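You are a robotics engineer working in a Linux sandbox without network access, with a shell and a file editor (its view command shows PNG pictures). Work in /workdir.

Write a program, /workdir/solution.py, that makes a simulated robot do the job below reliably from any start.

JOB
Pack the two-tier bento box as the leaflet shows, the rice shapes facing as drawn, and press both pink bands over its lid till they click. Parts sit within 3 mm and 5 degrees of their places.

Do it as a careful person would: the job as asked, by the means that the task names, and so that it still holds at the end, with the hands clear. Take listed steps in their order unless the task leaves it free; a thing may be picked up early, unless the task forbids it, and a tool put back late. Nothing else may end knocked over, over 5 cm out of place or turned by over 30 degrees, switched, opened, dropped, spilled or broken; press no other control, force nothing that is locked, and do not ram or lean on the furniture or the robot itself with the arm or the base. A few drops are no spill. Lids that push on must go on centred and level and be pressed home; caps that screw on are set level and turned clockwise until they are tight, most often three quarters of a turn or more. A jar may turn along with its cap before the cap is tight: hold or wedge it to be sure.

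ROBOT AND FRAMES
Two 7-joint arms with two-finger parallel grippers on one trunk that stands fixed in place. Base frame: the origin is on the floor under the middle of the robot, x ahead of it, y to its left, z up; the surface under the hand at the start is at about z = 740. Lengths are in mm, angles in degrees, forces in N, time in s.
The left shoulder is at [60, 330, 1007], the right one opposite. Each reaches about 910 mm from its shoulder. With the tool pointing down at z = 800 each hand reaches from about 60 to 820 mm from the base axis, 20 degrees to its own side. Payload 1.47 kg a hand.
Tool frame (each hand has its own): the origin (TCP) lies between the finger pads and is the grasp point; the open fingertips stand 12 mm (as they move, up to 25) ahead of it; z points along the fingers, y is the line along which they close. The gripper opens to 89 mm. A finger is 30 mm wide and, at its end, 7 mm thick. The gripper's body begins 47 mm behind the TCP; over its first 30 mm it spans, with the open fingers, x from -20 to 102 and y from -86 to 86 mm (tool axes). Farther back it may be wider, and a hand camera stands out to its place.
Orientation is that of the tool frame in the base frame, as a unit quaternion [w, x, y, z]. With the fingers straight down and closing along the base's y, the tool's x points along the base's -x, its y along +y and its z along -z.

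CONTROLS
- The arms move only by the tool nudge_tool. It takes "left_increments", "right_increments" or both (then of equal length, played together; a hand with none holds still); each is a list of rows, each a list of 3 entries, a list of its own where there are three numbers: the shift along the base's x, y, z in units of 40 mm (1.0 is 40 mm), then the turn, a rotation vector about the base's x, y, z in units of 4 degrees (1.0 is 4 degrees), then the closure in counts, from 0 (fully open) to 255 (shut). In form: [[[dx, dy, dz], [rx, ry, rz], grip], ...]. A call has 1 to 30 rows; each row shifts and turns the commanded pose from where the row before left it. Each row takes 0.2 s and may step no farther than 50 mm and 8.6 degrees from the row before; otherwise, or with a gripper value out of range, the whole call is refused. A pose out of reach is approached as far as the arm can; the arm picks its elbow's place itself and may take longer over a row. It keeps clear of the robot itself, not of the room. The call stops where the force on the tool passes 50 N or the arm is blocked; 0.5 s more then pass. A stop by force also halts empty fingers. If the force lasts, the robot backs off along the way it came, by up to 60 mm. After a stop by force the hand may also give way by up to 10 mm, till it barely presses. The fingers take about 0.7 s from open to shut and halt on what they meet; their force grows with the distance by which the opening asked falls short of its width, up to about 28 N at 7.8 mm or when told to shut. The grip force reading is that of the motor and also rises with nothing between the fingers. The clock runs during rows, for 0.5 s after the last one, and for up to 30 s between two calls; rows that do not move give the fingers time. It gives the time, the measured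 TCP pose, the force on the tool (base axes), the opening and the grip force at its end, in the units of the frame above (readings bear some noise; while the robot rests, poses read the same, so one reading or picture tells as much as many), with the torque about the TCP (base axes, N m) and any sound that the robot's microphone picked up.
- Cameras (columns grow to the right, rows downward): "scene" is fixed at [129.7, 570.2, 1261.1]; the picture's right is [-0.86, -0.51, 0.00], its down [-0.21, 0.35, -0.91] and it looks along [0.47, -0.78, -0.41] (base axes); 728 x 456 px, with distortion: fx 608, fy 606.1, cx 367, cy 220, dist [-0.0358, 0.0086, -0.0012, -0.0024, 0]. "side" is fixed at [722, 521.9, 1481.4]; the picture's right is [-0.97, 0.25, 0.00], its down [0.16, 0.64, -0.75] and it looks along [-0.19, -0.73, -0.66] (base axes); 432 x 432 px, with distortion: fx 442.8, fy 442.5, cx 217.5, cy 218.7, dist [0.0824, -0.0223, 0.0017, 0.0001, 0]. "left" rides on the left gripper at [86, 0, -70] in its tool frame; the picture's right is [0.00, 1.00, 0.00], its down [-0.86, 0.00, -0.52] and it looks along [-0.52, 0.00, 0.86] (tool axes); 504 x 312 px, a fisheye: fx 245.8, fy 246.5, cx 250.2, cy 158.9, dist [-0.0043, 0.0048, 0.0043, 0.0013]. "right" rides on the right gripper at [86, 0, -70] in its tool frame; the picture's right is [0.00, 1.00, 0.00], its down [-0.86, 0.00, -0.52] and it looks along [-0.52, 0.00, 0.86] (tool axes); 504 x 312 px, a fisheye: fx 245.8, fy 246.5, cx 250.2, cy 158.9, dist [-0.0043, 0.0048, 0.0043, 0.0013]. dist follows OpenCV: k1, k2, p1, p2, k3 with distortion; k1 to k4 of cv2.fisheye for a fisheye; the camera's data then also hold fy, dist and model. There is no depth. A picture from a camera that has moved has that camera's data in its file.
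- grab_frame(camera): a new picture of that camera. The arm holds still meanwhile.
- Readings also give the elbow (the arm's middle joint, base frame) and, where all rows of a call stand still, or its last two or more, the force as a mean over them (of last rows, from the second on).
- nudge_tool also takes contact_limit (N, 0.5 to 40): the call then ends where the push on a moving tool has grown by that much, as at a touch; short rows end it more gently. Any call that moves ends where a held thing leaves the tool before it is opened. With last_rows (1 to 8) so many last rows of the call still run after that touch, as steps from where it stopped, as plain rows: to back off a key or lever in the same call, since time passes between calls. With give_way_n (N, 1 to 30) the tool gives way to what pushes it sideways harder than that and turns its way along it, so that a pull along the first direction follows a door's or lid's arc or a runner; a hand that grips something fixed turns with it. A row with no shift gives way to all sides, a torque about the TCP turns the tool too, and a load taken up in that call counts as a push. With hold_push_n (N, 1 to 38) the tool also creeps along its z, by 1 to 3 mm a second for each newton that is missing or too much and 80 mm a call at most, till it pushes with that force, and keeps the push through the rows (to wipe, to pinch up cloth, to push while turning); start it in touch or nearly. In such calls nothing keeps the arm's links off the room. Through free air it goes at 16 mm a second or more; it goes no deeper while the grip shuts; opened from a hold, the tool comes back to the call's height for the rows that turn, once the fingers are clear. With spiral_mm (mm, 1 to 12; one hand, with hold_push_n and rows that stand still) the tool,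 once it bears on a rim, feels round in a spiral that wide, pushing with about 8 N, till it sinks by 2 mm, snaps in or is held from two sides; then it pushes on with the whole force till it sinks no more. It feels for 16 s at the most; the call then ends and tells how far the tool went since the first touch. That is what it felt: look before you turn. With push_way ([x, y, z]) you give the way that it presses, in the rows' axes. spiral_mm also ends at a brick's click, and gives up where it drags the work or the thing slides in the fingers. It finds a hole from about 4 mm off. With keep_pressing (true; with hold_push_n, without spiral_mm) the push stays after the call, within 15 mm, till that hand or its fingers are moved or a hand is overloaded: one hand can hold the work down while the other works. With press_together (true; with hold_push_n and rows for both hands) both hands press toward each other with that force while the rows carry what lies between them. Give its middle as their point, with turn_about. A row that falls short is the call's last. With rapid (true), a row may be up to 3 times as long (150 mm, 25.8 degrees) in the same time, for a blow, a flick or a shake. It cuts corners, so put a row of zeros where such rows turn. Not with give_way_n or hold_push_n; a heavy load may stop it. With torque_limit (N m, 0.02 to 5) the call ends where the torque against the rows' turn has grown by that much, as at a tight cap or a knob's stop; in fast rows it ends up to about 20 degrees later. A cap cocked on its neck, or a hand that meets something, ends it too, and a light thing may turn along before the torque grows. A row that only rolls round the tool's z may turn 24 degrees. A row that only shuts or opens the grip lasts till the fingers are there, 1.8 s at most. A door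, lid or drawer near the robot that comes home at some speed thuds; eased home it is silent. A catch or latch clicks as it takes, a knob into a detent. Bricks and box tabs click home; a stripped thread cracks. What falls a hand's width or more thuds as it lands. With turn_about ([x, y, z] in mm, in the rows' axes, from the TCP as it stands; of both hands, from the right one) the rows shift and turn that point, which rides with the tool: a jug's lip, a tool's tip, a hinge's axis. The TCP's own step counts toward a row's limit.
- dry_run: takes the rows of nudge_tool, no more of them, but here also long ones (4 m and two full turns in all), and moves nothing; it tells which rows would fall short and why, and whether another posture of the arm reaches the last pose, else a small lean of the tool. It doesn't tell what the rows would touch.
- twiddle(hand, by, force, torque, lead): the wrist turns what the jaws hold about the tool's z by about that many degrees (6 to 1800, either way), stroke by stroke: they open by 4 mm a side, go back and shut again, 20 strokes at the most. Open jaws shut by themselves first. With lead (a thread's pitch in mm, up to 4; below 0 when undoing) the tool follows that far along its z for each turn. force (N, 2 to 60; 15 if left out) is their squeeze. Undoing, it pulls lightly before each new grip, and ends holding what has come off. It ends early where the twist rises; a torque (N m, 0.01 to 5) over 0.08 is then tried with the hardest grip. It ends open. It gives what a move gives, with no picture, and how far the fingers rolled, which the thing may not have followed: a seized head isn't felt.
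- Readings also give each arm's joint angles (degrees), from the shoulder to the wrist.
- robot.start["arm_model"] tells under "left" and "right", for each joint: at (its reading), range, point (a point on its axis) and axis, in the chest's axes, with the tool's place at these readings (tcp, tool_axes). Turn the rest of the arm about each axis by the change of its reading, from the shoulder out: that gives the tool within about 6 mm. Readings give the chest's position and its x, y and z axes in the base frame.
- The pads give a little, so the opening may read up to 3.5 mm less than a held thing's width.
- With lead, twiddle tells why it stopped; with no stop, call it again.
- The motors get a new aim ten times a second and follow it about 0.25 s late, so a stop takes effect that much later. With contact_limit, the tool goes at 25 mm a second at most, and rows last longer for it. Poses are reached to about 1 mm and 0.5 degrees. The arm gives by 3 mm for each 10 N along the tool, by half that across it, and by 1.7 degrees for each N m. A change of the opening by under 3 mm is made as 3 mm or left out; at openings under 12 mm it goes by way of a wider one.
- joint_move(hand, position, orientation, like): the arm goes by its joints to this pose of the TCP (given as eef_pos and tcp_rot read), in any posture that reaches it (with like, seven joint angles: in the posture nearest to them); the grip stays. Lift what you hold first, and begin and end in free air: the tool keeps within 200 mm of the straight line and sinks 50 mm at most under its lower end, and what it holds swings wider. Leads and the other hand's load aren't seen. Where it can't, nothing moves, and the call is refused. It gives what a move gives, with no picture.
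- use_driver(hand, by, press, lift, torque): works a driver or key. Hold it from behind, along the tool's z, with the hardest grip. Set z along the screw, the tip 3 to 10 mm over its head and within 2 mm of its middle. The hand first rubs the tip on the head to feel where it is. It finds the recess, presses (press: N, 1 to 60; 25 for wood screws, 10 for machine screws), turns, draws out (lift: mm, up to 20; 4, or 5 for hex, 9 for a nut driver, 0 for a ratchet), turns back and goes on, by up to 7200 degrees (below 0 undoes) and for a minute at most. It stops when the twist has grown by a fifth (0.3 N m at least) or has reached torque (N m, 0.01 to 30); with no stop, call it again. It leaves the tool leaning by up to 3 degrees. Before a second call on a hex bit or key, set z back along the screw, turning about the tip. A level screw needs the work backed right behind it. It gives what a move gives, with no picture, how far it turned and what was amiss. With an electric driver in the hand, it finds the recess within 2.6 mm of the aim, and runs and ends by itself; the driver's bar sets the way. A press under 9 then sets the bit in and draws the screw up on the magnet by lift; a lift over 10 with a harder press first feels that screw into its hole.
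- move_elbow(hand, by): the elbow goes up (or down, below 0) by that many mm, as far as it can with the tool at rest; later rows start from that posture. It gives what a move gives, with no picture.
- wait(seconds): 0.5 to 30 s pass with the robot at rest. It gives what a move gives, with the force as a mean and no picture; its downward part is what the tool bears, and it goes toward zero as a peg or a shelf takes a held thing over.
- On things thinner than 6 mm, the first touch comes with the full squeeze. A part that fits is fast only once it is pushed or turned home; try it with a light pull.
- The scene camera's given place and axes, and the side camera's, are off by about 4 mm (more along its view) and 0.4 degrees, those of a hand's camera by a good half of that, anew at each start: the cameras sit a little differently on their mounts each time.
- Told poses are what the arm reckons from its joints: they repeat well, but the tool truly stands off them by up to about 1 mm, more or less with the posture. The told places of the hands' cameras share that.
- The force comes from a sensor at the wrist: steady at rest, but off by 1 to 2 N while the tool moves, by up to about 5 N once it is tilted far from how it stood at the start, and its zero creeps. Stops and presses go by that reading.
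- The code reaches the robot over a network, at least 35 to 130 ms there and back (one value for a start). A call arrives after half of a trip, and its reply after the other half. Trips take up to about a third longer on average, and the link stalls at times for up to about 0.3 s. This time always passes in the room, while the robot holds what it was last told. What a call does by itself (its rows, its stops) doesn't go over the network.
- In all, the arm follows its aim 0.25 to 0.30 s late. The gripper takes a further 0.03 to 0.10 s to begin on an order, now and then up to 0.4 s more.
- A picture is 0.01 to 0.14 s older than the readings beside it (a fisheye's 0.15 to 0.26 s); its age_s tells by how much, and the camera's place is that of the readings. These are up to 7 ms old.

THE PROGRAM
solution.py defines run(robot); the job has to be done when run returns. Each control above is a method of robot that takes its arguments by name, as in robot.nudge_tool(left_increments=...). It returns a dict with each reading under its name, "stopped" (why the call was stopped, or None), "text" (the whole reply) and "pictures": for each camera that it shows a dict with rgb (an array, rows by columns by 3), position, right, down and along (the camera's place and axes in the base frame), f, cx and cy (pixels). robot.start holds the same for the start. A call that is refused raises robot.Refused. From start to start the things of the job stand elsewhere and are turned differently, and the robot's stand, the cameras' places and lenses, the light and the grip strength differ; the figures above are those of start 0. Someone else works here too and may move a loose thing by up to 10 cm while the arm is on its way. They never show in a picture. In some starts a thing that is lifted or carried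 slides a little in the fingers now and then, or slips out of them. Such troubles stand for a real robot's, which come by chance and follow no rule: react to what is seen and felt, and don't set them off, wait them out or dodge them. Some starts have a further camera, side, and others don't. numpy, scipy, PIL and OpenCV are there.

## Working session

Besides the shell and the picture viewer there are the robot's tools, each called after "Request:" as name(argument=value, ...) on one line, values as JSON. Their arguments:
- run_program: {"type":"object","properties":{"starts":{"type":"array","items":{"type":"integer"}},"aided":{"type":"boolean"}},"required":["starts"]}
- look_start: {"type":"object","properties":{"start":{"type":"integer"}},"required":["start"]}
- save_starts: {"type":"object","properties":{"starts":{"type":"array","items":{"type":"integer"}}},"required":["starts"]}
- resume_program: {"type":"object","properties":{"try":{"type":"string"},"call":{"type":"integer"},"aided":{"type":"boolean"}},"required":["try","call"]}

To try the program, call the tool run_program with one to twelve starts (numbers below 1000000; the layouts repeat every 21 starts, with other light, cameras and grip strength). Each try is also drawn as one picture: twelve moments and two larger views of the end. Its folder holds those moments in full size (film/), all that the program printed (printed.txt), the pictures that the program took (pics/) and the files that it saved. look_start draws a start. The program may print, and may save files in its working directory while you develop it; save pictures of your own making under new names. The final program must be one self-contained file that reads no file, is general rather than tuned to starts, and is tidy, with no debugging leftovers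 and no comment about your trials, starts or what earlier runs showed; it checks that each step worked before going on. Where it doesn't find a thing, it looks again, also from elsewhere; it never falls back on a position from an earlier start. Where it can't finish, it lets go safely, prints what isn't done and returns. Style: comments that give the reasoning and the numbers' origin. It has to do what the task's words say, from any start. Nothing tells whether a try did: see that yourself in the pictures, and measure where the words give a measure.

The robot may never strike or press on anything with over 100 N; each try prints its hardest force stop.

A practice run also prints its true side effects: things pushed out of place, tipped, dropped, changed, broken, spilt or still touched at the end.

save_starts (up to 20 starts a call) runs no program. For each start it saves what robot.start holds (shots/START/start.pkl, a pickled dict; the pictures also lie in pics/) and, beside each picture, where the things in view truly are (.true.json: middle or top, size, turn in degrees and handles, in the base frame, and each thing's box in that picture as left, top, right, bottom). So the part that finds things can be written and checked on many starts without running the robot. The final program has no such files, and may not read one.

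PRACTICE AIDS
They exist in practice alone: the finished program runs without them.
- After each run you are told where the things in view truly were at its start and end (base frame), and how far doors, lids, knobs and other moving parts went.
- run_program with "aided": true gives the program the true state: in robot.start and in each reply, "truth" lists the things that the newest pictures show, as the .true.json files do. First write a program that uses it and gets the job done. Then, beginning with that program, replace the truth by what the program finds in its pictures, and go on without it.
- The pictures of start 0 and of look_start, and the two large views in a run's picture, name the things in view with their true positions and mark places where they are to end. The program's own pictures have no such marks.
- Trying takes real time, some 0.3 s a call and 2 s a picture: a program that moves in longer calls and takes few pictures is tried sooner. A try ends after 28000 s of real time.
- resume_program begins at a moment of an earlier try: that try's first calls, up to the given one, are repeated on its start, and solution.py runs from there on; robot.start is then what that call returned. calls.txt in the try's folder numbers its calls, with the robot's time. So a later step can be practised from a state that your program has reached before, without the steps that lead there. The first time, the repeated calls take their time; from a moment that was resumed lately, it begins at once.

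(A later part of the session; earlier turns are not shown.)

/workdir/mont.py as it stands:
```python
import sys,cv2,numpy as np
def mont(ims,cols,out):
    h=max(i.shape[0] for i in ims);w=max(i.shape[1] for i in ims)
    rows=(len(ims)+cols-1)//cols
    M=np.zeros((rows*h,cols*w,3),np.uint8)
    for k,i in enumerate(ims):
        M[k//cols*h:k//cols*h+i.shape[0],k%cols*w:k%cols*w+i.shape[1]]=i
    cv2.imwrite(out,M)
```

```bash
cd /workdir; cat src/d_world.py
```

```text
# ------------------------------------------------------------------------------ finding things

CELL = 2.0
# In this order, so that what is large and plain is known before what could be mistaken for it.
KIT = (['tray'], ['box', 'tier'], ['lid'], ['band'] * 2, ['divider'] * 4, ['roll'] * 2, ['pot'], ['heart'] * 2,
       ['triangle', 'fish cake'], ['cup'] * 2, ['tomato'], ['meatball'])
# Kinds of much the same colour.
ALIKE = (['box', 'tier', 'lid', 'tomato'], ['band', 'heart'], ['triangle', 'fish cake'], ['roll', 'rack'],
         ['cup', 'meatball'])


def cells(x_range, y_range):
    return np.stack(np.meshgrid(np.arange(*x_range, CELL), np.arange(*y_range, CELL), indexing='ij'), -1)


def section(grid, heights, pictures, image_of, known=()):
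    """The mean of what the pictures show at a layer of points, and its weight. Inside a part all
    pictures agree on its colour. Pixels that show known things are left out."""
    points = np.dstack([grid, np.broadcast_to(heights, grid.shape[:2])]).astype(np.float32)
    total = weight = np.zeros(grid.shape[:2])
    for picture in pictures:
        mask = picture.clear.copy()
        for thing in known:
            floor = thing.kind in ('box', 'tier', 'tray')
            for piece in thing.shape.solids[floor:5]:
                picture.paint(mask, carry(thing.pose, piece), 0, 2)
        pixels = picture.pixels(points)
        steep = sample(mask, pixels) * unit(points - picture.eye)[..., 2] ** 2
        total, weight = total + steep * sample(image_of(picture), pixels), weight + steep
    return total / (weight + 1e-6), ramp(weight, 0, 1)


def stencils(shape, pose):
    """A turned shape's section from above, and a ring round it."""
    size = int(np.hypot(shape.radius, shape.height / 2) / CELL) + 8
    inside = np.zeros((2 * size + 1, 2 * size + 1), np.uint8)
    for colour, piece in shape.looks:
        if colour == shape.looks[0][0] and (piece[:, 2].max() >= shape.section or tilt_of(pose) > 50):
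            corners = (carry(pose, piece - shape.middle)[:, 1::-1] / CELL + size) * 16
            cv2.fillConvexPoly(inside, cv2.convexHull(np.round(corners).astype(np.int32)), 1, shift=4)
    away = ndimage.distance_transform_edt(1 - inside) * CELL
    return inside.astype(np.float32), ((away > 4) & (away < 13)).astype(np.float32)


def spots(shape, grid, share, weight, count, side=None):
    """The best places and turns in a section for a shape that stands, or lies on a side:
    (contrast, x, y, yaw)."""
    yaws = np.arange(0, (shape.repeat or 1) if side is None else 360, min(30, 400 / shape.radius))
    both, contrasts = np.dstack([share * weight, weight]).astype(np.float32), []
    for yaw in yaws:
        inside, ring = (cv2.filter2D(both, -1, s / s.sum(), borderType=cv2.BORDER_CONSTANT)
                        for s in stencils(shape, turn(z=yaw) if side is None else turn(z=yaw) @ side))
        contrasts.append(inside[..., 0] / (.7 * inside[..., 1] + .3) - ring[..., 0] / (ring[..., 1] + .05))
    contrast = np.max(contrasts, 0)
    i, j = np.nonzero((contrast >= ndimage.maximum_filter(contrast, 11)) & (contrast > .04))
    return [(contrast[i[k], j[k]], *grid[i[k], j[k]], yaws[np.argmax([c[i[k], j[k]] for c in contrasts])])
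            for k in np.argsort(-contrast[i, j])[:count]]


def step_in(profile, width):
    """The index at which a profile rises most."""
    return np.argmax(np.convolve(np.pad(profile, width, 'edge'), np.repeat([1, -1], width), 'valid'))


def warmth(picture):
    """Wood is much redder than it is blue, wall and paper are not."""
    return ramp(np.log((picture.rgb[..., 0] + 8) / (picture.rgb[..., 2] + 8)), .05, .35).astype(np.float32)


def credit(result):
    """A thing is taken to lean or to lie only if that fits clearly better."""
    return (result.merit * result.outlined) ** .5 * np.interp(tilt_of(result.pose), (0, 18, 50), (1, .95, .9))


def sides(thing):
    """The sides that a thing may lie on. Food may have tumbled before the job began."""
    if not thing.fallen:
        return list(thing.shape.sides) * (thing.kind in FOOD)
    return list(thing.shape.sides) + [turn(y=180)] * (thing.kind in ('cup', 'pot'))


def nearest(pictures, point, count):
    pictures = [picture for picture in pictures if picture.shows(point)]
    return sorted(pictures, key=lambda picture: np.linalg.norm(picture.eye - point))[:count]


class World:
    def __init__(self):
        self.reset()

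    def reset(self):
        # Until the table has been surveyed, the hands keep well over it and well off the wall.
        self.wall, self.floor, self.left = -460.0, TABLE + 140, -np.inf
        self.things = [Thing('leaflets', shift(850, -600, TABLE))]

    def of(self, *kinds):
        return [thing for thing in self.things if thing.kind in kinds]

    @contextmanager
    def without(self, things):
        everything, self.things = self.things, [thing for thing in self.things if thing not in things]
        try:
            yield
        finally:
            self.things = everything

    def area(self):
        return (270, 990), (self.wall, self.left if self.floor == TABLE else 330)

    def mark_left(self):
        """Wherever parts of the kit stand, the hands have to go."""
        self.left = max([self.left] + [thing.skin[2][1] + 12 for thing in self.things[1:]])

    def between(self, point):
        """The things that might hide a point, without the one that it lies in."""
        return [thing for thing in self.things if 20 < np.linalg.norm(thing.middle - point) < 200]

    def ground(self, xy, without=None):
        """The height of what a thing would stand on there."""
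        xy = np.asarray(xy, float)[..., :2]
        height = np.full(xy.shape[:-1], TABLE)
        for thing in self.of('tray', 'rack', 'box', 'tier'):
            if thing is not without:
                floor = thing.shape.bounds[0, 1]
                inside = (np.abs((xy - thing.pose[:2, 3]) @ thing.pose[:2, :2]) < floor[:2]).all(-1)
                height = np.where(inside, np.maximum(height, thing.pose[2, 3] + floor[2]), height)
        return height

    def perch(self, thing, points):
        """By how much a thing's points have to be raised to lie on top of all that is under them."""
        low, high = points[:, :2].min(0) - 3, points[:, :2].max(0) + 3
        tops = np.full(((high - low) // 3 + 1).astype(int), TABLE)
        for other in self.things:
            under, first, last = other.skin
            if other is not thing and (first[:2] < high).all() and (last[:2] > low).all():
                under = under[((under[:, :2] > low) & (under[:, :2] < high)).all(1)]
                np.maximum.at(tops, tuple(((under[:, :2] - low) // 3).astype(int).T), under[:, 2])
        return (tops[tuple(((points[:, :2] - low) // 3).astype(int).T)] - points[:, 2]).max()

    def leaflet_gap(self, x, y, z):
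        front, right = self.things[0].pose[:2, 3]
        return np.maximum(.866 * (front - x) + .5 * (z - TABLE), np.maximum(right - y, z - 1005))

    def room_gap(self, points):
        """How far points stay from the table, the wall and its window sill, the leaflets' plane
        and the robot's trunk."""
        x, y, z = np.moveaxis(points, -1, 0)
        sill = np.linalg.norm(np.maximum([x - 500, y - self.wall - 62, np.abs(z - 1016) - 17], 0), axis=0)
        sill, leaflets = np.where(sill > 0, sill, -10), self.leaflet_gap(x, y, z)
        trunk = np.hypot(np.maximum(x - 20, 0), np.maximum(np.abs(y) - 150, 0)) - 90
        # The nearest of the other people's things have a low foot, and their handle in its middle.
        foreign = np.maximum(self.left + 14 * (z > TABLE + 30) - y, z - TABLE - 115)
        return np.minimum.reduce([z - self.floor, y - self.wall, sill, leaflets, foreign,
                                  np.where(z < 1150, trunk, np.inf)])

    def gap(self, pose, boxes, ignore, limit):
        """How far boxes at a pose stay from the room and the things, up to a limit."""
        corners = carry(pose, box_corners(boxes))
        gap = min(limit, self.room_gap(corners).min())
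        low, high = corners.min(1) - limit, corners.max(1) + limit
        for thing in self.things:
            points, first, last = thing.skin
            near = ((low < last) & (high > first)).all(1)
            if thing not in ignore and near.any():
                points = points[((points > low[near].min(0)) & (points < high[near].max(0))).all(1)]
                points = carry(inverse(pose), points)[:, None]
                outside = np.maximum(boxes[near, 0] - points, points - boxes[near, 1])
                gaps = np.linalg.norm(np.maximum(outside, 0), axis=2) + np.minimum(outside.max(2), 0)
                gap = gaps.min(initial=gap)
        return gap

    def find_wall(self, pictures):
        """The wall on the right stands 17 mm behind the edge of the wood."""
        grid = cells((330, 800), (-720, -380))
        wood, weight = section(grid, TABLE, pictures, warmth)
        wood = (wood * weight).sum(0) / (weight.sum(0) + 1)
        self.wall = grid[0, step_in(np.maximum.accumulate(wood), 6), 1] - CELL / 2 - 17

    def find_leaflets(self, pictures):
        grid = cells((800, 980), (self.wall + 37, self.wall + 577))
        paper, _ = section(grid, TABLE + 3, pictures, lambda picture: np.log(picture.rgb[..., 2] + 8))
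        front = step_in(np.median(paper[:, 100:], 1), 3)
        # Its end is the first rise that lasts for 60 mm: pale food is shorter, and farther on
        # the tier may hide a piece of it.
        foot = ndimage.grey_opening(np.median(paper[front:front + 5], 0), 30)
        right = step_in(np.maximum.accumulate(foot), 6)
        self.things[0].pose = shift(*grid[front, right] - CELL, TABLE)

    def find_left(self, pictures):
        """Left of the kit stand other people's things, gaily coloured and up to 110 mm high."""
        grid = cells((450, 830), (self.left, self.left + 200))
        gay, weight = section(grid, TABLE + 8, pictures, lambda picture: np.maximum.reduce(
            [picture.share(colour) for colour in ('green', 'yellow', 'pink', 'blue')]), self.things)
        self.left = grid[0, (ndimage.uniform_filter(gay * weight, 5) > .5).any(0).argmax(), 1]

    def add_rack(self, pictures):
        """The dividers stand in a row in a rack, 8 mm over the table."""
        dividers = self.of('divider')
        middle = np.mean([divider.pose[:2, 3] for divider in dividers], 0)
        self.things.append(Thing('rack', shift(*middle, TABLE) @ turn(z=yaw_of(dividers[0].pose))))
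        for divider in dividers:
            divider.pose = self.explain(divider, pictures, *divider.pose[:2, 3], yaw_of(divider.pose)).pose

    def clear_places(self, thing, near, rotation):
        """Three places on the table with room round them for a thing: (x, y, cost)."""
        grid = np.mgrid[300:741:20, self.wall + 140:self.left - 90:20].reshape(2, -1).T
        others = cKDTree(np.vstack([other.skin[0][::5, :2] for other in self.things if other is not thing]))
        outline = carry(rotation, thing.shape.skin[::len(thing.shape.skin) // 60])[:, :2]
        room = others.query(grid[:, None] + outline, distance_upper_bound=100)[0].min(1)
        # Fingers need 65 mm round a part; a band is so tall that it would meet the knuckles too.
        wanted = 95 if thing.kind == 'band' else 65
        cost, places = np.maximum(wanted - room, 0) / 8 + np.linalg.norm(grid - near, axis=1) / 80, []
        for _ in range(3):
            places.append((*grid[cost.argmin()], cost.min()))
            cost[np.linalg.norm(grid - places[-1][:2], axis=1) < 70] = np.inf
        return places

    def set_down(self, thing, pose):
        """The pose raised or lowered until the thing rests on the ground; by the tray's edge
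        that may be either of two heights. What has fallen may also rest on other things."""
        low = carry(pose, thing.shape.corners)[:, 2].min()
        around = carry(pose, thing.shape.middle)[:2] + [(0, 0), (12, 0), (-12, 0), (0, 12), (0, -12)]
        rises = list(np.unique(self.ground(around, thing)) - low)
        # Astride the box, a band hangs 8 mm over the table.
        if thing.fallen and thing.kind == 'band':
            rises.append(TABLE + 8 - low)
        if thing.fallen and (perch := self.perch(thing, carry(pose, thing.shape.skin))) not in rises:
            rises.append(perch)
        return [shift(z=rise) @ pose for rise in rises]

    def refine(self, thing, start, pictures, anchor=None, reaches=(6, 4, 2.5, 2, 2)):
        """Fits a thing from a start. A divider may lean by 18 degrees in the rack's wide slots.
        Food may lean from the table onto the tray's edge, so it is tried with a free tilt too; a
        small tilt is put down to the fit."""
        if thing.kind == 'divider' and tilt_of(start) < 50:
            top = shift(*carry(start, 25 * UP)) @ turn(z=yaw_of(start))
            return max((fit(thing, pose, pictures, self.things, STANDING, reaches, anchor) for lean in (0, -18, 18)
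                        for pose in self.set_down(thing, top @ turn(y=lean) @ shift(z=-25))), key=credit)
        if thing.kind not in FOOD or thing.kind in BALLS or tilt_of(start) > 50:
            return fit(thing, start, pictures, self.things, STANDING, reaches, anchor)
        free = fit(thing, start, pictures, self.things, FREE, reaches, anchor)
        upright = shift(*carry(free.pose, thing.shape.middle)) @ turn(z=yaw_of(free.pose))
        standing = max((fit(thing, pose, pictures, self.things, STANDING, reaches[1:], anchor)
                        for pose in self.set_down(thing, upright @ shift(*-thing.shape.middle))),
                       key=lambda result: result.merit)
        around, lowest = carry(free.pose, thing.shape.corners * 1.6), carry(free.pose, thing.shape.corners)[:, 2].min()
        propped = np.ptp(self.ground(around)) > 0 and abs(lowest - TABLE) < 4.5
        return free if propped and 8 < tilt_of(free.pose) < 45 and free.merit > 1.05 * standing.merit else standing

    def explain(self, thing, pictures, x, y, yaw):
        """The best fit for a thing at a spot: standing, lying or, if it fell among others, askew."""
        shape = thing.shape
        standing = [turn(z=yaw + more) for more in range(0, shape.repeat * (thing.kind in FOOD) or 1, 40)]
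        lying = [turn(z=yaw + more) @ side for more in range(0, 360, 30) for side in sides(thing)]
        pictures = nearest(pictures, np.array([x, y, TABLE + shape.section]), 8)

        def best(turns, count):
            rough = [fit(thing, start, pictures[:3], self.things, ROUGH, (9, 6, 3, 2)) for t in turns
                     for start in self.set_down(thing, shift(x, y) @ t @ shift(*-shape.middle))]
            return sorted(rough, key=lambda result: -result.merit)[:count]

        roughs = best(standing, 3) + best(lying, 1 + 2 * thing.fallen)
        level = max((self.refine(thing, start, pictures) for rough in roughs
                     for start in self.set_down(thing, rough.pose)), key=credit)
        if not thing.fallen or self.gap(shift(z=12) @ level.pose, shape.bounds, (thing,), 10) >= 10:
            return level
        askew = max((fit(thing, rough.pose, pictures, self.things, FREE, (12, 9, 9, 6, 4, 2.5, 2, 2))
                     for rough in roughs), key=lambda result: result.merit)
        return askew if askew.merit > 1.2 * level.merit else level

    def sightings(self, kind, pictures, area, count, fallen=False):
        """What looks like a thing of a kind in an area (x and y ranges) and is not known yet,
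        the likeliest first. The leaflet's drawings of the parts seem to lie behind it."""
        shape, grid, places, found = SHAPES[kind], cells(*area), [], []
        floors = [self.ground(grid) if kind in FOOD or fallen and kind == 'divider' else TABLE]
        known = self.things
        if fallen:
            # It may lie on a rim or on the lid, or in front of things that are of another colour.
            floors += [TABLE + 45, TABLE + 90]
            known = [thing for thing in known if any({kind, thing.kind} <= set(alike) for alike in ALIKE + ([kind],))]
        # Food that lies looks much like food that stands; a divider or a band does not.
        for side, floor in itertools.product([None] + list(shape.sides[:fallen and kind not in FOOD]), floors):
            heights = floor + (shape.section if side is None else np.ptp(carry(side, shape.corners)[:, 2]))
            share, weight = section(grid, heights, pictures, lambda p: p.share(shape.looks[0][0]), known)
            share *= self.leaflet_gap(*grid.transpose(2, 0, 1), heights) > 0
            places += spots(shape, grid, share, weight, count, side)
        places = sorted(places, reverse=True)[:count]
        for contrast, x, y, yaw in places:
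            if contrast > .45 * places[0][0]:
                thing = Thing(kind, shift(x, y, TABLE))
                thing.fallen = fallen
                best = self.explain(thing, pictures, x, y, yaw)
                # Other people's things on the left include some that look much like food.
                thing.pose, thing.score = best.pose, best.merit * (.4 if kind in FOOD and y > self.left else 1)
                taken = any(np.linalg.norm(other.middle - thing.middle) < 16 and other.kind not in ('tray', 'rack')
                            and .75 < other.shape.radius / shape.radius < 1.33 for other in self.things)
                if thing.score > .04 and self.leaflet_gap(*thing.middle) > 0 and not taken:
                    found.append(thing)
        return sorted(found, key=lambda thing: -thing.score)

    def search(self, kinds, pictures):
        """Kinds that share a colour are searched for together: the best sharing out of the spots wins."""
        options = {kind: [None] + self.sightings(kind, pictures, self.area(), len(kinds) + 3) for kind in set(kinds)}
        choices = ([thing for thing in choice if thing] for choice in itertools.product(*map(options.get, kinds)))
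        return max((choice for choice in choices
                    if all(np.linalg.norm(a.middle - b.middle) > 22 for a, b in itertools.combinations(choice, 2))),
                   key=lambda choice: sum(thing.score for thing in choice))

    def search_again(self, thing, pictures, place, within):
        """The likeliest poses, round a place, of a thing that is no longer where it was."""
        area = [(max(low, min(at, high) - within), min(high, max(at, low) + within))
                for (low, high), at in zip(self.area(), place)]
        with self.without([thing]):
            return [sighting.pose for sighting in self.sightings(thing.kind, pictures, area, 4, thing.fallen)[:2]]
```

```bash
cd /workdir; cat f.sh; RUN=039; . ./f.sh; f 27 1385 1440 "." 230 | head -40; echo; grep -n "==" runs/039_start27/log.txt
```

```text
f () 
{ 
    awk -v a=$2 -v b=$3 '{t=$1+0} t>=a&&t<=b' runs/$RUN_start$1/log.txt | grep -E "$4" | sed -E 's/ c[0-9]+//; s/\.0([], ])/\1/g; s/ +/ /g; s/ m[0-9.]+ e[0-9.]+ w[0-9.]+//; s/ err.*//' | cut -c1-${5:-120}
}

11:122s c77 p16 == divider
43:303s c210 p36 == heart!
105:704s c413 p66 == roll!
175:1253s c664 p119 == cup
195:1381s c751 p133 == pot
203:1405s c770 p136 == triangle!awk: fatal: cannot open file `runs/27/log.txt' for reading: No such file or directory
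```

```bash
cd /workdir; cat src/c_camera.py
```

```text
# ------------------------------------------------------------------------------------- pictures

# Colours after white balance, as angle and length of (log R/G, log B/G) and as brightness:
# (hue, its spread, least and most length, least and most brightness), read off the parts.
COLOURS = {
    'red': (-3, 11, .40, 9, 20, 999),
    'tomato': (-8, 9, .60, 9, 50, 999),
    'orange': (-27, 14, .58, 9, 30, 999),
    'brown': (-25, 19, -1, .85, -99, 999),
    'yellow': (-78, 18, .55, 9, 40, 999),
    'green': (-128, 32, .25, 9, 15, 999),
    'blue': (122, 30, .50, 9, 30, 999),
    'slate': (130, 40, .08, .50, 25, 200),
    'pink': (19, 15, .17, 9, 50, 999),
    'rose': (12, 13, .17, .9, 40, 999),
    'white': (0, 999, -1, .24, 80, 999),
    'rim': (-29, 14, .30, 9, 70, 999),
    # The black lid mirrors the lamps, so it may be of any brightness.
    'lacquer': (0, 999, -1, .11, -99, 999),
    'sauce': (0, 999, -1, 9, -99, 36),
}
# The camera's nominal place on the gripper; the columns are the picture's right, down and along.
MOUNT = shift(86, 0, -70) @ turn(y=-31.16) @ turn(z=90)
# Edges of one open finger that show against anything (tool frame), and how many points on each.
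FINGER_EDGES = [((-10.99, 44.83, 11.74), (9.01, 44.74, 11.63), 20),
                ((-13.92, 44.43, 7.01), (-13.43, 44.20, -17.97), 24),
                ((16.35, 51.18, 9.12), (16.87, 50.85, 1.16), 10),
                ((10.75, 56.38, -7.17), (11.45, 55.89, -19.17), 14),
                ((15.08, 50.00, 11.35), (15.04, 47.80, 11.36), 5)]


def fisheye(lens, points):
    """Pixels of points in the camera's own frame."""
    across = np.maximum(np.hypot(points[..., 0], points[..., 1]), 1e-9)
    angle = np.arctan2(across, points[..., 2])
    square, k = angle * angle, lens['dist']
    scale = angle * (1 + square * (k[0] + square * (k[1] + square * (k[2] + square * k[3])))) / across
    return np.stack([lens['f'] * scale * points[..., 0] + lens['cx'],
                     lens['fy'] * scale * points[..., 1] + lens['cy']], -1)


def sample(image, pixels):
    pixels = pixels.astype(np.float32)
    return cv2.remap(image, pixels[..., 0], pixels[..., 1], cv2.INTER_LINEAR)


def peak(rows, index):
    """Where the parabola through each row's entry and its two neighbours peaks."""
    index = np.clip(index, 1, rows.shape[1] - 2)
    a, b, c = (rows[np.arange(len(rows)), index + i] for i in (-1, 0, 1))
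    return index + np.clip((a - c) / (2 * np.minimum(a - 2 * b + c, -1e-6)), -1, 1)


def find_mount(frames):
    """The camera's true place on the gripper, from where the open fingers show. In the mean of
    many frames the room blurs away and the dark fingers stay sharp."""
    grey = np.mean([frame['rgb'].mean(2) for frame in frames], 0)
    edges = [(np.linspace(a, b, n) * (1, s, 1), s) for s in (-1, 1) for a, b, n in FINGER_EDGES]
    points = np.vstack([p for p, _ in edges])
    along = np.vstack([np.gradient(p, axis=0) for p, _ in edges])
    middles = np.vstack([np.tile((5, 47 * s, -5), (len(p), 1)) for p, s in edges])

    def mount(error):
        return MOUNT @ shift(*error[:3]) @ turn(*-error[3:])

    def pixels(error, which=points):
        return fisheye(frames[0], carry(inverse(mount(error)), which))

    error = np.zeros(6)
    for reach in (14, 6, 3, 2):
        at = pixels(error)
        normal = unit(pixels(error, points + along) - at)[:, ::-1] * (-1, 1)
        normal *= np.sign(((at - pixels(error, middles)) * normal).sum(1))[:, None]
        steps = np.arange(-reach - 1, reach + 1.1, .25)
        line = at[:, None] + normal[:, None] * steps[:, None]
        profile = ndimage.map_coordinates(grey, [line[..., 1], line[..., 0]])
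        rise = profile[:, 6:] - profile[:, :-6]
        seen = at + normal * (steps[3] + .25 * peak(rise, rise.argmax(1)))[:, None]
        # Mounts are off by about 2.5 mm and 0.25 degrees; edges are good to 0.6 px.
        error = least_squares(lambda e: np.r_[((pixels(e) - seen) * normal).sum(1),
                                              .6 * e[:3] / 2.5, .6 * e[3:] / .25],
                              error, loss='soft_l1', f_scale=.5).x
    return mount(error)


def find_white(frames):
    """Gains that make paper and plaster neutral. They are the pale things that stand behind the
    parts; glare on the wood would mislead."""
    behind = np.mgrid[900:1400:15, -700:600:15, TABLE:TABLE + 1].reshape(3, -1).T
    pale = []
    for frame in frames:
        pixels = fisheye(frame, carry(inverse(frame['tool'] @ MOUNT), behind))
        inside = (np.abs(pixels - (250, 100)) < (215, 92)).all(1)
        pale.append(frame['rgb'][tuple(pixels[inside, ::-1].astype(int).T)] + 1.0)
    pale = np.vstack(pale)
    pale = pale[(pale.min(1) > .7 * pale.max(1)) & (pale.max(1) < 250) & (pale.min(1) > 100)]
    return np.median(pale.mean(1, keepdims=True) / pale, 0) if len(pale) > 30 else np.ones(3)


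class View:
    """What a hand's camera has before it, with the tool at a pose and the jaws at an opening."""

    def __init__(self, lens, tool, opening, mount):
        self.lens, self.tool = lens, tool
        self.eye, self.to_camera = (tool @ mount)[:3, 3], inverse(tool @ mount)
        # The lens lights a circle of 265 px; the fingers and the gripper's body hide the rest.
        self.clear = np.zeros(lens['rgb'].shape[:2], np.uint8)
        cv2.circle(self.clear, (round(lens['cx']), round(lens['cy'])), 255, 1, -1)
        self.clear[:2] = self.clear[292:] = self.clear[:, :3] = self.clear[:, -3:] = 0
        for box in box_corners(hand_boxes(round(opening))[:8]):
            self.paint(self.clear, carry(tool, box), 0, 2)

    def pixels(self, points):
        return fisheye(self.lens, carry(self.to_camera, points))

    def outline(self, corners, step):
        """Points a step apart on a convex piece's outline, with their outward normals."""
        rays = corners - self.eye
        ahead = unit(unit(rays).mean(0))
        right = unit(np.cross(ahead, (.31, .89, .33)))
        flat = rays @ np.array([right, np.cross(ahead, right)]).T / np.maximum(rays @ ahead, 1)[:, None]
        loop = corners[cv2.convexHull(flat.astype(np.float32), returnPoints=False)[:, 0]]
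        sides = np.roll(loop, -1, 0) - loop
        # Lengths as they show: a side that runs along the ray gets no points.
        lengths = np.linalg.norm(np.cross(sides, unit(loop - self.eye)), axis=1) + 1e-9
        ends = np.cumsum(lengths)
        at = np.arange(min(step, ends[-1]) / 2, ends[-1], step)
        side = np.searchsorted(ends, at)
        points = loop[side] + sides[side] * (1 - (ends[side] - at) / lengths[side])[:, None]
        return points, unit(np.cross(sides[side], points - self.eye))

    def paint(self, mask, corners, value, grow):
        points, _ = self.outline(corners, 3)
        if carry(self.to_camera, points)[:, 2].max() > 0:
            polygon = [np.round(self.pixels(points)).astype(np.int32)]
            cv2.fillPoly(mask, polygon, value)
            cv2.polylines(mask, polygon, True, value, 2 * grow)

    def shows(self, points):
        pixels = np.round(self.pixels(points)).astype(int)
        rows, columns = self.clear.shape
        return self.clear[np.clip(pixels[..., 1], 0, rows - 1), np.clip(pixels[..., 0], 0, columns - 1)] > 0


class Picture(View):
    """A hand camera's frame, to which the tool's pose and opening of that moment were added."""

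    def __init__(self, frame, mount, white):
        super().__init__(frame, frame['tool'], frame['opening'], mount)
        self.rgb = (frame['rgb'] * white).astype(np.float32)
        smooth = cv2.GaussianBlur(self.rgb, (0, 0), .7)
        logs = np.log(smooth + 8)
        a, b = logs[..., 0] - logs[..., 1], logs[..., 2] - logs[..., 1]
        self.hue, self.vivid, self.bright = np.degrees(np.arctan2(b, a)), np.hypot(a, b), smooth.max(2)
        self.shares = {}

    def unlike_wood(self, brown):
        """The meatball has the wood's hue, but it is speckled, and by 0.1 to 0.3 more vivid than
        the wood round it, which stays under 0.4."""
        vivid = np.where(brown, np.minimum(self.vivid, .4), 0)
        around = cv2.resize(cv2.medianBlur((255 * vivid[::4, ::4]).astype(np.uint8), 25), vivid.shape[::-1]) / 255
        around = np.maximum(around, np.median(vivid[brown]) if brown.any() else 0)
        grey = np.log(self.rgb.sum(2) + 24)
        speckle = np.abs(cv2.GaussianBlur(grey, (0, 0), 1) - cv2.GaussianBlur(grey, (0, 0), 2.5))
        speckle = cv2.GaussianBlur(np.minimum(speckle, .08), (0, 0), 1.5)
        return np.sqrt(ramp(cv2.GaussianBlur(self.vivid, (0, 0), 1) - around, 0, .15) * ramp(speckle, .005, .04))

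    def share(self, colour):
        """How much each pixel is of that colour, 0 to 1."""
        if colour not in self.shares:
            hue, spread, dull, vivid, dark, bright = COLOURS[colour]
            if colour in ('tomato', 'orange'):
                # Where they are brightly lit, these turn toward yellow.
                glow = 10 * ramp(self.bright, 140, 200)
                hue, spread = hue - glow, spread + glow
            share = ramp(np.abs(wrap(self.hue - hue)), 1.3 * spread, .7 * spread)
            share *= ramp(self.vivid, dull - .05, dull + .05) * ramp(self.vivid, vivid + .05, vivid - .05)
            share *= ramp(self.bright, dark - 12, dark + 12) * ramp(self.bright, bright + 12, bright - 12)
            if colour == 'brown':
                share *= self.unlike_wood(share > .5)
            if colour == 'white':
                # Glare makes the wood and the tray pale too, but seldom quite as pale.
                share *= ramp(self.vivid, .35, .07) * (1 - self.share('slate') * ramp(self.bright, 175, 145))
            self.shares[colour] = share.astype(np.float32)
        return self.shares[colour]


def hidden(points, eye, things, grow=.5):
    """Which points have one of the things between them and the eye."""
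    result = np.zeros(len(points), bool)
    for thing in things:
        to_thing = inverse(thing.pose)
        start = carry(to_thing, points)[:, None]
        way = carry(to_thing, eye) - start
        way = np.where(np.abs(way) < 1e-6, 1e-6, way)
        low = (thing.shape.bounds[:, 0] - grow - start) / way
        high = (thing.shape.bounds[:, 1] + grow - start) / way
        enter, leave = np.minimum(low, high).max(2), np.maximum(low, high).min(2)
        result |= ((np.maximum(enter, .01) < leave) & (enter < 1)).any(1)
    return result


# ------------------------------------------------------------------------------------- fitting

# How far a fit may stray from its start: x, y, z, then the turns about them.
STANDING = np.array([30, 30, .02, .02, .02, 60])
ROUGH = np.array([30, 30, 2, .02, .02, 60])
FREE = np.array([30, 30, 10, 25, 25, 60])
NEARLY_STANDING = np.array([30, 30, .7, .02, .02, 60])
# Brightness counts half as much as colour, since shadows and glare make edges too.
EDGE_WEIGHTS = (np.eye(3) - .5 / 3).astype(np.float32)
# Where a stronger edge lies close by (a highlight on the box's black rim, the inner side of a
# cup's rim), only this change of red, green and blue counts.
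EDGE_CHANGES = {'red': (-1, .5, .5), 'rim': (-.5, -1, 0)}


def visible_outline(thing, pose, picture, others):
    """For each colour the points of a thing's outline that a picture shows, with normals."""
    for rider in thing.riders:
        yield from visible_outline(rider, pose @ inverse(thing.pose) @ rider.pose, picture, others)
    others = [other for other in others if other is not thing]
    pieces = [(colour, carry(pose, piece)) for colour, piece in thing.shape.looks]
    step = np.clip(thing.shape.radius / 12, 2, 8)
    outlines = [picture.outline(piece, step) for _, piece in pieces]
    for i, ((colour, _), (points, normals)) in enumerate(zip(pieces, outlines)):
        keep = picture.shows(points + 2 * normals) & picture.shows(points)
        if not keep.any():
            continue
        keep &= ~hidden(points, picture.eye, others)
        probes = picture.pixels(points + normals)
        for j, (loop, _) in enumerate(outlines):
            # A piece that stands on another colour keeps its outline there.
            if j != i and (pieces[j][0] == colour or j < i):
                polygon = picture.pixels(loop).astype(np.float32)
                keep &= [cv2.pointPolygonTest(polygon, tuple(p), False) < 0 for p in probes.tolist()]
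        if keep.any():
            yield colour, points[keep], normals[keep]


def find_edges(picture, colour, points, normals, reach):
    """Looks across an outline, up to reach px, for the step from a colour to anything else.
    Returns the offsets in px, px per mm, and from 0 to 1: how sharp each step is, how well its
    colours fit, and the colour's step at the outline itself."""
    at = picture.pixels(points)
    across = picture.pixels(points + normals) - at
    scale = np.linalg.norm(across, axis=1)
    steps = np.arange(-reach - 6, reach + 6.1, .5)
    line = at[:, None] + unit(across)[:, None] * steps[:, None]
    rise = ndimage.gaussian_filter1d(sample(picture.rgb, line), 1.4, axis=1, order=1)
    if colour in EDGE_CHANGES:
        rise = np.maximum(rise @ EDGE_CHANGES[colour], 0)
    else:
        rise = np.linalg.norm(rise @ EDGE_WEIGHTS, axis=2)
    rise, steps = 2 * rise[:, 12:-12], steps[12:-12]
    share = ndimage.uniform_filter1d(sample(picture.share(colour), line), 5, axis=1)
    # Colours are compared 2 px to either side; the meatball's speckle takes 5 px to fade.
    apart = 10 if colour == 'brown' else 4
    inside, outside = (share[:, 12 + way:12 + way + len(steps)] for way in (-4, apart))
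    contrast = .15 + .25 * inside + .6 * np.maximum(inside - outside, 0)
    crest = rise >= ndimage.maximum_filter1d(rise, 3, axis=1)
    crest[:, [0, -1]] = False
    merit = crest * np.sqrt(rise) * contrast * np.exp(-.5 * (steps / reach) ** 2)
    best, rows = merit.argmax(1), np.arange(len(at))
    return (steps[0] + .5 * peak(rise, best), scale, crest[rows, best] * ramp(rise[rows, best], 1, 9),
            contrast[rows, best], (inside - outside)[:, len(steps) // 2])


class Fit:
    """edges: the share of the outline that lies on an edge of the thing's colour. weakest: the
    same for the sides that fit worst; a box that was moved lengthwise still has its long sides on
    edges. contrast: how much more of the colour shows just inside the outline than just outside.
    outlined: the share on any sharp edge, which stays under 0.3 by chance and still tells where
    glare washes the colour out. strain: how far the pictures disagree, in units of their errors."""

    def __init__(self, pose, edges=0.0, weakest=0.0, contrast=0.0, outlined=0.0, strain=0.0):
        self.pose, self.edges, self.weakest, self.outlined = pose, edges, weakest, outlined
        self.merit = max(contrast * edges ** .5, .6 * (outlined - .28), 0) / (1 + strain ** 2 / 10)
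        self.all_round = weakest > .45 * edges


def fit(thing, start, pictures, others, freedom, reaches=(6, 4, 2.5, 2, 2), anchor=None):
    """Moves a pose until the thing's outlines lie on edges. The arm's told pose errs by about
    0.5 mm and 0.3 degrees, so the thing may show a little aside in each picture. It may not in
    the anchor picture: the pose then holds for the tool as it stood for that one."""
    # A cup is modelled as solid, but a ball shows in it.
    harmless = ('leaflets', 'tray') + ('cup',) * (thing.kind in BALLS)
    others = [o for o in others if o.kind not in harmless and distance(o.pose, start) < o.shape.radius + 220]
    slack = [.01 if p is anchor else .5 + .005 * np.linalg.norm(p.eye - start[:3, 3]) for p in pictures]
    prior = np.diag(np.r_[freedom, np.repeat(slack, 3)] ** -2.0)
    pose, moved = start, np.zeros(len(prior))
    for reach in reaches:
        middle, rows = carry(pose, thing.shape.middle), []
        for i, picture in enumerate(pictures):
            aside = slice(6 + 3 * i, 9 + 3 * i)
            for colour, points, normals in visible_outline(thing, shift(*moved[aside]) @ pose, picture, others):
                offset, scale, sharp, apt, contrast = find_edges(picture, colour, points, normals, reach)
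                slope = np.zeros((len(points), len(moved)))
                slope[:, :3] = slope[:, aside] = normals
                slope[:, 3:6] = np.radians(np.cross(points - middle, normals))
                rows.append(np.c_[offset, sharp, apt, contrast, scale, slope * scale[:, None]])
        if not rows:
            return Fit(pose)
        rows = np.vstack(rows)
        (offset, sharp, apt, contrast, scale), slope, step = rows.T[:5], rows[:, 5:], np.zeros(len(moved))
        for spread in np.array([1, .6, .35, .25]) * reach:
            # Neighbouring points share their errors, so each counts as good to 2 px only.
            weight = sharp * apt / (1 + ((offset - slope @ step) / spread) ** 2) / 4
            step = np.linalg.solve(slope.T * weight @ slope + prior, slope.T * weight @ offset - prior @ moved)
        moved += step
        pose = shift(*step[:3]) @ about(middle, turn(*step[3:6])) @ pose
    if not thing.shape.repeat:
        pose = pose @ turn(z=-yaw_of(inverse(start) @ pose))
    on_edge = sharp * np.exp(-.5 * ((offset - slope @ step) / np.maximum(.7, .5 * scale)) ** 2)
    facing = (unit(slope[:, :2]) @ turn(z=yaw_of(pose))[:2, :2]) ** 4
    weakest = (apt * on_edge @ facing / (facing.sum(0) + 1)).min()
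    strain = np.linalg.norm(moved[6:] / np.repeat(slack, 3)) / len(pictures) ** .5
    return Fit(pose, (apt * on_edge).mean(), weakest, *np.sum([contrast, on_edge], 1) / (len(rows) + 10), strain)


def shades(picture, points):
    """Brightness at points, on a log scale. The food's patterns are clearest in green."""
    return np.log(sample(picture.rgb, picture.pixels(points))[..., 1] + 8)


def mottle(picture, pose, finest, coarsest):
    """How much the brightness varies, over lengths in a range, on a disc of 9 mm round a pose."""
    grid = np.stack(np.mgrid[-9:9.1:.5, -9:9.1:.5, :1], -1)[:, :, 0]
    sharp, blurred = (cv2.GaussianBlur(shades(picture, carry(pose, grid)), (0, 0), 2 * length)
                      for length in (finest, coarsest))
    return (sharp - blurred)[np.linalg.norm(grid, axis=2) < 9].std()


def roughness(picture, pose):
    """Fine mottle against coarse mottle, which does not hang on the light."""
    return mottle(picture, pose, .2, .6) / mottle(picture, pose, 1.2, 3)


def rings(picture, pose):
    """How much more the brightness changes outward from a pose than round it."""
    radii, angles = np.mgrid[3:11:.5, 0:2 * np.pi:.1]
    outward = np.stack([np.cos(angles), np.sin(angles), 0 * angles], -1)
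    across, along = (np.subtract(*(shades(picture, carry(pose, radii[..., None] * outward + step * way))
                                   for step in (.6, -.6))).std() for way in (outward, np.cross(UP, outward)))
    return across / along


def ball_in_cup(thing, picture):
    """The pose of a ball in its cup, seen from above, or None. Cup and ball are of much the same
    colour, but an empty cup is plain (a mottle of up to 0.1, a ball's 0.2 and more), and the ball's edge
    mirrors the cup's rim as a thin bright ring."""
    middle = thing.pose @ shift(z=13)
    if mottle(picture, middle, .4, 5) < .145:
        return None
    angles, centres = np.radians(np.arange(0, 360, 6)), np.mgrid[-5.5:5.6:.25, -5.5:5.6:.25, :1].reshape(3, -1).T
    circle = np.c_[np.cos(angles), np.sin(angles), 0 * angles]
    inner, ring, outer = (shades(picture, carry(middle, centres[:, None] + (thing.shape.radius + more) * circle))
                          for more in (-1, .2, 1.4))
    ridge = (np.clip(ring - inner, -.3, .3) + np.clip(ring - outer, -.3, .3)).mean(1)
    return thing.pose @ shift(*centres[ridge.argmax()])


def uncertainty(thing, view, others):
    """By how many mm a fit of a standing thing may err in a view. Points are good to 1.5 px each,
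    but the thing's height and all its edges may also be off together, by 0.7 mm."""
    known = np.diag(np.array([4, 4, .7, 4, .7]) ** -2.0)
    for _, points, normals in visible_outline(thing, thing.pose, view, others):
        lever = np.cross(points - thing.middle, normals)[:, 2] / 70
        scale = view.lens['f'] / np.linalg.norm(points - view.eye, axis=1) / 1.5
        rows = np.c_[normals, lever, np.ones(len(points))] * scale[:, None]
        known = known + rows.T @ rows
    return np.sqrt(np.diag(inverse(known))[[0, 1, 3]].sum())
```

```bash
cd /workdir; sed -i 's/\$RUN_start/${RUN}_start/' f.sh; RUN=039; . ./f.sh; sed -n 195,210p runs/039_start27/log.txt | cut -c1-260; echo; f 27 704 900 "." 170 | head -40; tail -30 runs/039_start27/calls.txt | cut -c1-200 | head -12
```

```text
1381s c751 p133 == pot
1389s c757 p135  locate pot 418.7,-221.7,740.0 y-0.0 t0.0 m0.50 
1389s c757 p135  take right 418.7,-221.7,785.8 y180.0 t0.0 [42.  29.4 27.5 32. ]
1396s c763 p136   hover 419.0,-221.3,740.0 y-0.0 t0.0 m0.30 e0.43 w0.39 
1398s c765 p136   grip 29.1 18.5 [-0.2  0.  -0.1]
1405s c770 p136    .. joint_move stopped (right hand): the arm was blocked; the commanded pose is now the measured one  [([380.8, -242.8, 878.7], [-0.3, -0.1, -0.3])]
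1405s c770 p136  SETBACK the right arm stopped on its way (stopped (right hand): the  m0.30 e0.43 w0.39
1405s c770 p136  DRILL FAILED pot
1405s c770 p136 == triangle!
1409s c772 p136   load 29.1 18.2 
1411s c773 p136   release 361.5,-93.1,795.0 y89.9 t13.1 [-0.3 -0.4 -0.4] 18.4
1413s c775 p136   weak 32 31.5 0.2
1423s c783 p138  locate triangle 385.9,-344.0,766.4 y71.4 t180.0 m0.62 | true [385.0, -340.0, 753.0] y18.0 t0 err [ 0.9 -4.   0.2] dy53.4
1423s c783 p138  ASIDE triangle
1423s c783 p138  take right 382.4,-333.2,770.7 y107.8 t57.0 [58.4 45.4 43.2 51.8]
1468s c791 p139   hover 386.0,-344.2,766.0 y56.5 t180.0 m0.78 e0.91 w0.86 | true [385.0, -340.0, 753.0] y18.0 t0 err [ 1.  -4.2 -0.2] dy38.5

704s p66 DRILL heart | true [500, 2, 753] y-180 t0
704s p66 == roll!
716s p68 locate roll 577.5,-388.4,774.8 y97.8 t180 m0.67 | true [577, -389, 762] y-60 t0
716s p68 ASIDE roll
716s p68 take right 567.3,-378.2,777.3 y135 t57 [47. 35.3 33. 42. ]
757s p69 hover 577,-388.9,774.8 y124.6 t180 | true [577, -389, 762] y-60 t0
759s p69 grip 32.7 2.3 [-0.3 0. 0.1]
770s p69 load 32.7 2.5 
772s p69 release 300,-318,758.2 y45.2 t90.1 [-0.1 -0.1 -0.1] 2.0
774s p69 weak 42 41.7 0.0
791s p73 REVERSED roll False [] | true [301, -331, 758] y0 t90
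791s p73 locate roll 300.7,-317.8,758.2 y45.3 t90.1 m0.55 | true [301, -331, 758] y0 t90
791s p73 ASIDE roll
791s p73 take right 300.6,-339.1,775.7 y90.1 t15.1 [47. 35.3 33. 42. ]
810s p74 .. nudge_tool stopped in row 4 (right hand): the arm was blocked (hand on something outside); the commanded pose is now the measured one [([303.1, -338.7, 791.1]
810s p74 SETBACK something is in the way at the roll
831s p78 REVERSED roll False [] | true [301, -331, 758] y0 t90
831s p78 locate roll 300.6,-317.7,758.1 y45.4 t90.1 m0.59 | true [301, -331, 758] y0 t90
831s p78 ASIDE roll
831s p78 take right 300.5,-339.1,777.6 y90.2 t15.1 [47. 35.3 33. 42. ]
850s p79 .. nudge_tool stopped in row 5 (right hand): the arm was blocked; the commanded pose is now the measured one [([302.1, -338.8, 789.9], [-0.3, -0.1, -0.2])]
850s p79 SETBACK something is in the way at the roll
871s p83 REVERSED roll False [] | true [301, -331, 758] y0 t90
871s p83 locate roll 300.5,-317.7,757.9 y45.2 t90.1 m0.60 | true [301, -331, 758] y0 t90
871s p83 ASIDE roll
871s p83 take right 300.4,-344.8,773.9 y89.9 t15.1 [47. 35.3 33. 42. ]
890s p84 .. nudge_tool stopped in row 2 (right hand): the arm was blocked; the commanded pose is now the measured one [([303.2, -343.6, 810.4], [-0.5, 0, -0.3])]
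890s p84 SETBACK the right hand did not get there (stopped in row 2 (right ha
1495 3210.9 s grab_frame
1496 3218.2 s nudge_tool
1497 3219.5 s joint_move
1498 3220.6 s wait
1499 3220.7 s grab_frame
1500 3221.8 s nudge_tool
1501 3223.4 s nudge_tool
1502 3225.1 s nudge_tool
1503 3226.2 s wait
1504 3227.4 s nudge_tool
1505 3228.6 s nudge_tool
1506 3229.8 s joint_move
```

```bash
cd /workdir; grep -h "blocked" runs/03[5-9]_start*/log.txt | cut -c1-250 | sed 's/the commanded pose is now the measured one//' | head -30; grep -l blocked runs/03[5-9]_start*/log.txt; head -1 runs/039_start27/log.txt | cut -c1-100; head -1 runs/038_start31/log.txt | cut -c1-100; cat rv.py | head -50
```

```text
246s c172 p31    .. joint_move stopped (right hand): the arm was blocked;   [([343.7, -14.5, 824.4], [0.0, 0.2, -0.1])]
247s c173 p31    .. wait stopped (right hand): the arm was blocked;   []
810s c463 p74    .. nudge_tool stopped in row 4 (right hand): the arm was blocked (hand on something outside);   [([303.1, -338.7, 791.1], [-0.2, 0.0, 0.0])]
850s c485 p79    .. nudge_tool stopped in row 5 (right hand): the arm was blocked;   [([302.1, -338.8, 789.9], [-0.3, -0.1, -0.2])]
890s c506 p84    .. nudge_tool stopped in row 2 (right hand): the arm was blocked;   [([303.2, -343.6, 810.4], [-0.5, 0.0, -0.3])]
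948s c528 p89    .. nudge_tool stopped in row 2 (right hand): the arm was blocked;   [([301.5, -339.7, 801.7], [-0.3, -0.1, -0.2])]
990s c551 p94    .. nudge_tool stopped in row 6 (right hand): the arm was blocked (hand on something outside);   [([303.7, -338.2, 787.2], [-0.4, -0.2, -0.1])]
1033s c574 p99    .. nudge_tool stopped in row 6 (right hand): the arm was blocked;   [([303.9, -337.8, 783.0], [-0.5, -0.3, -0.3])]
1075s c596 p104    .. nudge_tool stopped in row 2 (right hand): the arm was blocked;   [([301.0, -344.6, 817.2], [-0.3, -0.1, -0.4])]
1134s c619 p109    .. nudge_tool stopped in row 5 (right hand): the arm was blocked;   [([303.6, -339.0, 786.7], [-0.4, -0.2, -0.2])]
1194s c641 p114    .. nudge_tool stopped in row 2 (right hand): the arm was blocked;   [([302.2, -344.7, 814.5], [-0.1, -0.3, -0.4])]
1253s c664 p119    .. nudge_tool stopped in row 5 (right hand): the arm was blocked;   [([304.8, -339.3, 789.8], [-0.2, -0.1, -0.1])]
1405s c770 p136    .. joint_move stopped (right hand): the arm was blocked;   [([380.8, -242.8, 878.7], [-0.3, -0.1, -0.3])]
1622s c869 p152    .. nudge_tool stopped in row 5 (right hand): the arm was blocked;   [([302.8, -337.3, 783.9], [0.0, -0.3, 0.0])]
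1703s c899 p160    .. nudge_tool stopped in row 5 (right hand): the arm was blocked (hand on something outside);   [([303.5, -337.7, 784.3], [-0.3, -0.4, -0.1])]
1787s c931 p168    .. nudge_tool stopped in row 2 (right hand): the arm was blocked;   [([314.2, -338.2, 804.0], [-0.1, -0.2, -0.3])]
1888s c964 p176    .. nudge_tool stopped in row 2 (right hand): the arm was blocked (hand on something outside);   [([301.9, -343.9, 810.9], [-0.1, -0.2, 0.0])]
1986s c996 p184    .. nudge_tool stopped in row 2 (right hand): the arm was blocked (hand on something outside);   [([301.6, -344.4, 817.2], [0.1, -0.2, -0.1])]
2086s c1029 p192    .. nudge_tool stopped in row 6 (right hand): the arm was blocked (hand on something outside);   [([303.6, -339.1, 786.2], [0.1, 0.4, -0.1])]
2185s c1061 p200    .. nudge_tool stopped in row 2 (right hand): the arm was blocked;   [([301.0, -340.2, 801.5], [-0.1, 0.1, -0.2])]
runs/038_start31/log.txt
runs/039_start27/log.txt
58s c47 p12 survey wall -498.0 leaf [ 860. -337.] tray:0.34 box:0.72 tier:0.72 lid:0.42 band:0.71 ba
61s c48 p12 survey wall -498.0 leaf [ 858. -335.] tray:0.33 box:0.73 tier:0.69 lid:0.45 band:0.74 ba
# rv.py: pictures of a run of the real program
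import sys,glob,pickle,cv2,numpy as np
from bento import *
from mont import mont
from off import draw,kind_of
np.set_printoptions(precision=1,suppress=True,linewidth=200)
class Run:
    def __init__(s,name):
        s.d=glob.glob(f'runs/{name}*')[0] if '_' not in name else f"runs/{name.split('_')[0]}_start{name.split('_')[1]}"
        s.F={f['n']:f for f in pickle.load(open(s.d+'/frames.pkl','rb'))}
        s.files=[f for f in sorted(glob.glob(s.d+'/pics/*.png'),key=lambda f:int(f.split('/')[-1].split('_')[0])) if '/000_' not in f]
        s.last={}
        for f in s.F.values(): s.last[f['side']]=f
    def frame(s,n): return dict(s.F[n],rgb=cv2.imread(s.files[n-1])[:,:,::-1].copy())
    def pic(s,n):
        f=s.frame(n);l=s.last[f['side']];return Picture(f,l['mount'],l['white'])
    def things(s,n): return [Thing(k,p) for k,p in s.F[n]['things']]
    def truth(s,n):
        out=[]
        for t in s.F[n]['truth'] or []:
            k=kind_of(t['name'])
            if k is None: continue
            sh=SHAPES[k];th=Thing(k,shift(*t['centre'])@turn(z=t['yaw'])@shift(0,-4.1*(k=='triangle'),-sh.height/2));th.t=t;out.append(th)
        return out
def zoom(p,things,c,r=60,k=3,others=None,g=.8):
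    M=np.array([[k,0,-(c[0]-r)*k],[0,k,-(c[1]-r)*k]],float)
    im=cv2.warpAffine(np.clip(p.rgb,0,255).astype(np.uint8)[:,:,::-1].copy(),M,(int(2*r*k),int(2*r*k)),flags=cv2.INTER_CUBIC)
    im=(255*(im/255.)**g).astype(np.uint8)
    for t in things:
        for _,pts,n in visible_outline(t,t.pose,p,[o for o in (others or things) if o is not t and o.kind not in('leaflets','tray')]):
            for u in p.pixels(pts)@M[:,:2].T+M[:,2]: cv2.circle(im,tuple(np.round(u).astype(int)),1,(255,255,0),-1)
    return im
class Fake:
    class Refused(Exception): pass
    def __init__(s,st): s.start=pickle.load(open(f'shots/{st}/start.pkl','rb'))
def job_at(R,n):
    j=Job(Fake(0));F=R.F[n];W=j.world;W.things=R.things(n);W.wall=F['wall'];W.left=F['left'];W.floor=TABLE
    for h in j.hands:
        if h.side==F['side']: h.joints=F['joints'];h.tool=h.aim=F['tool'];h.opening=F['opening'];j.hand=h
        h.mount=R.last[h.side]['mount']
    o=j.hand.other;o.joints=o.posture(REST[o.side])[0];o.tool=o.aim=REST[o.side];o.settle()
    return j
if __name__=='__main__':
    R=Run(sys.argv[1]);ims=[]
    k=float(sys.argv[2])
    for n in map(int,sys.argv[4:]):
        p=R.pic(n);im=draw(p,[t for t in R.things(n) if t.kind not in('leaflets','tray')],k if k>1 else 1)
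        cv2.putText(im,str(n),(2,14),0,.5,(0,255,255),1);ims.append(im if k>=1 else cv2.resize(im,None,fx=k,fy=k,interpolation=cv2.INTER_AREA))
    mont(ims,int(sys.argv[3]),'v/a.png')
```

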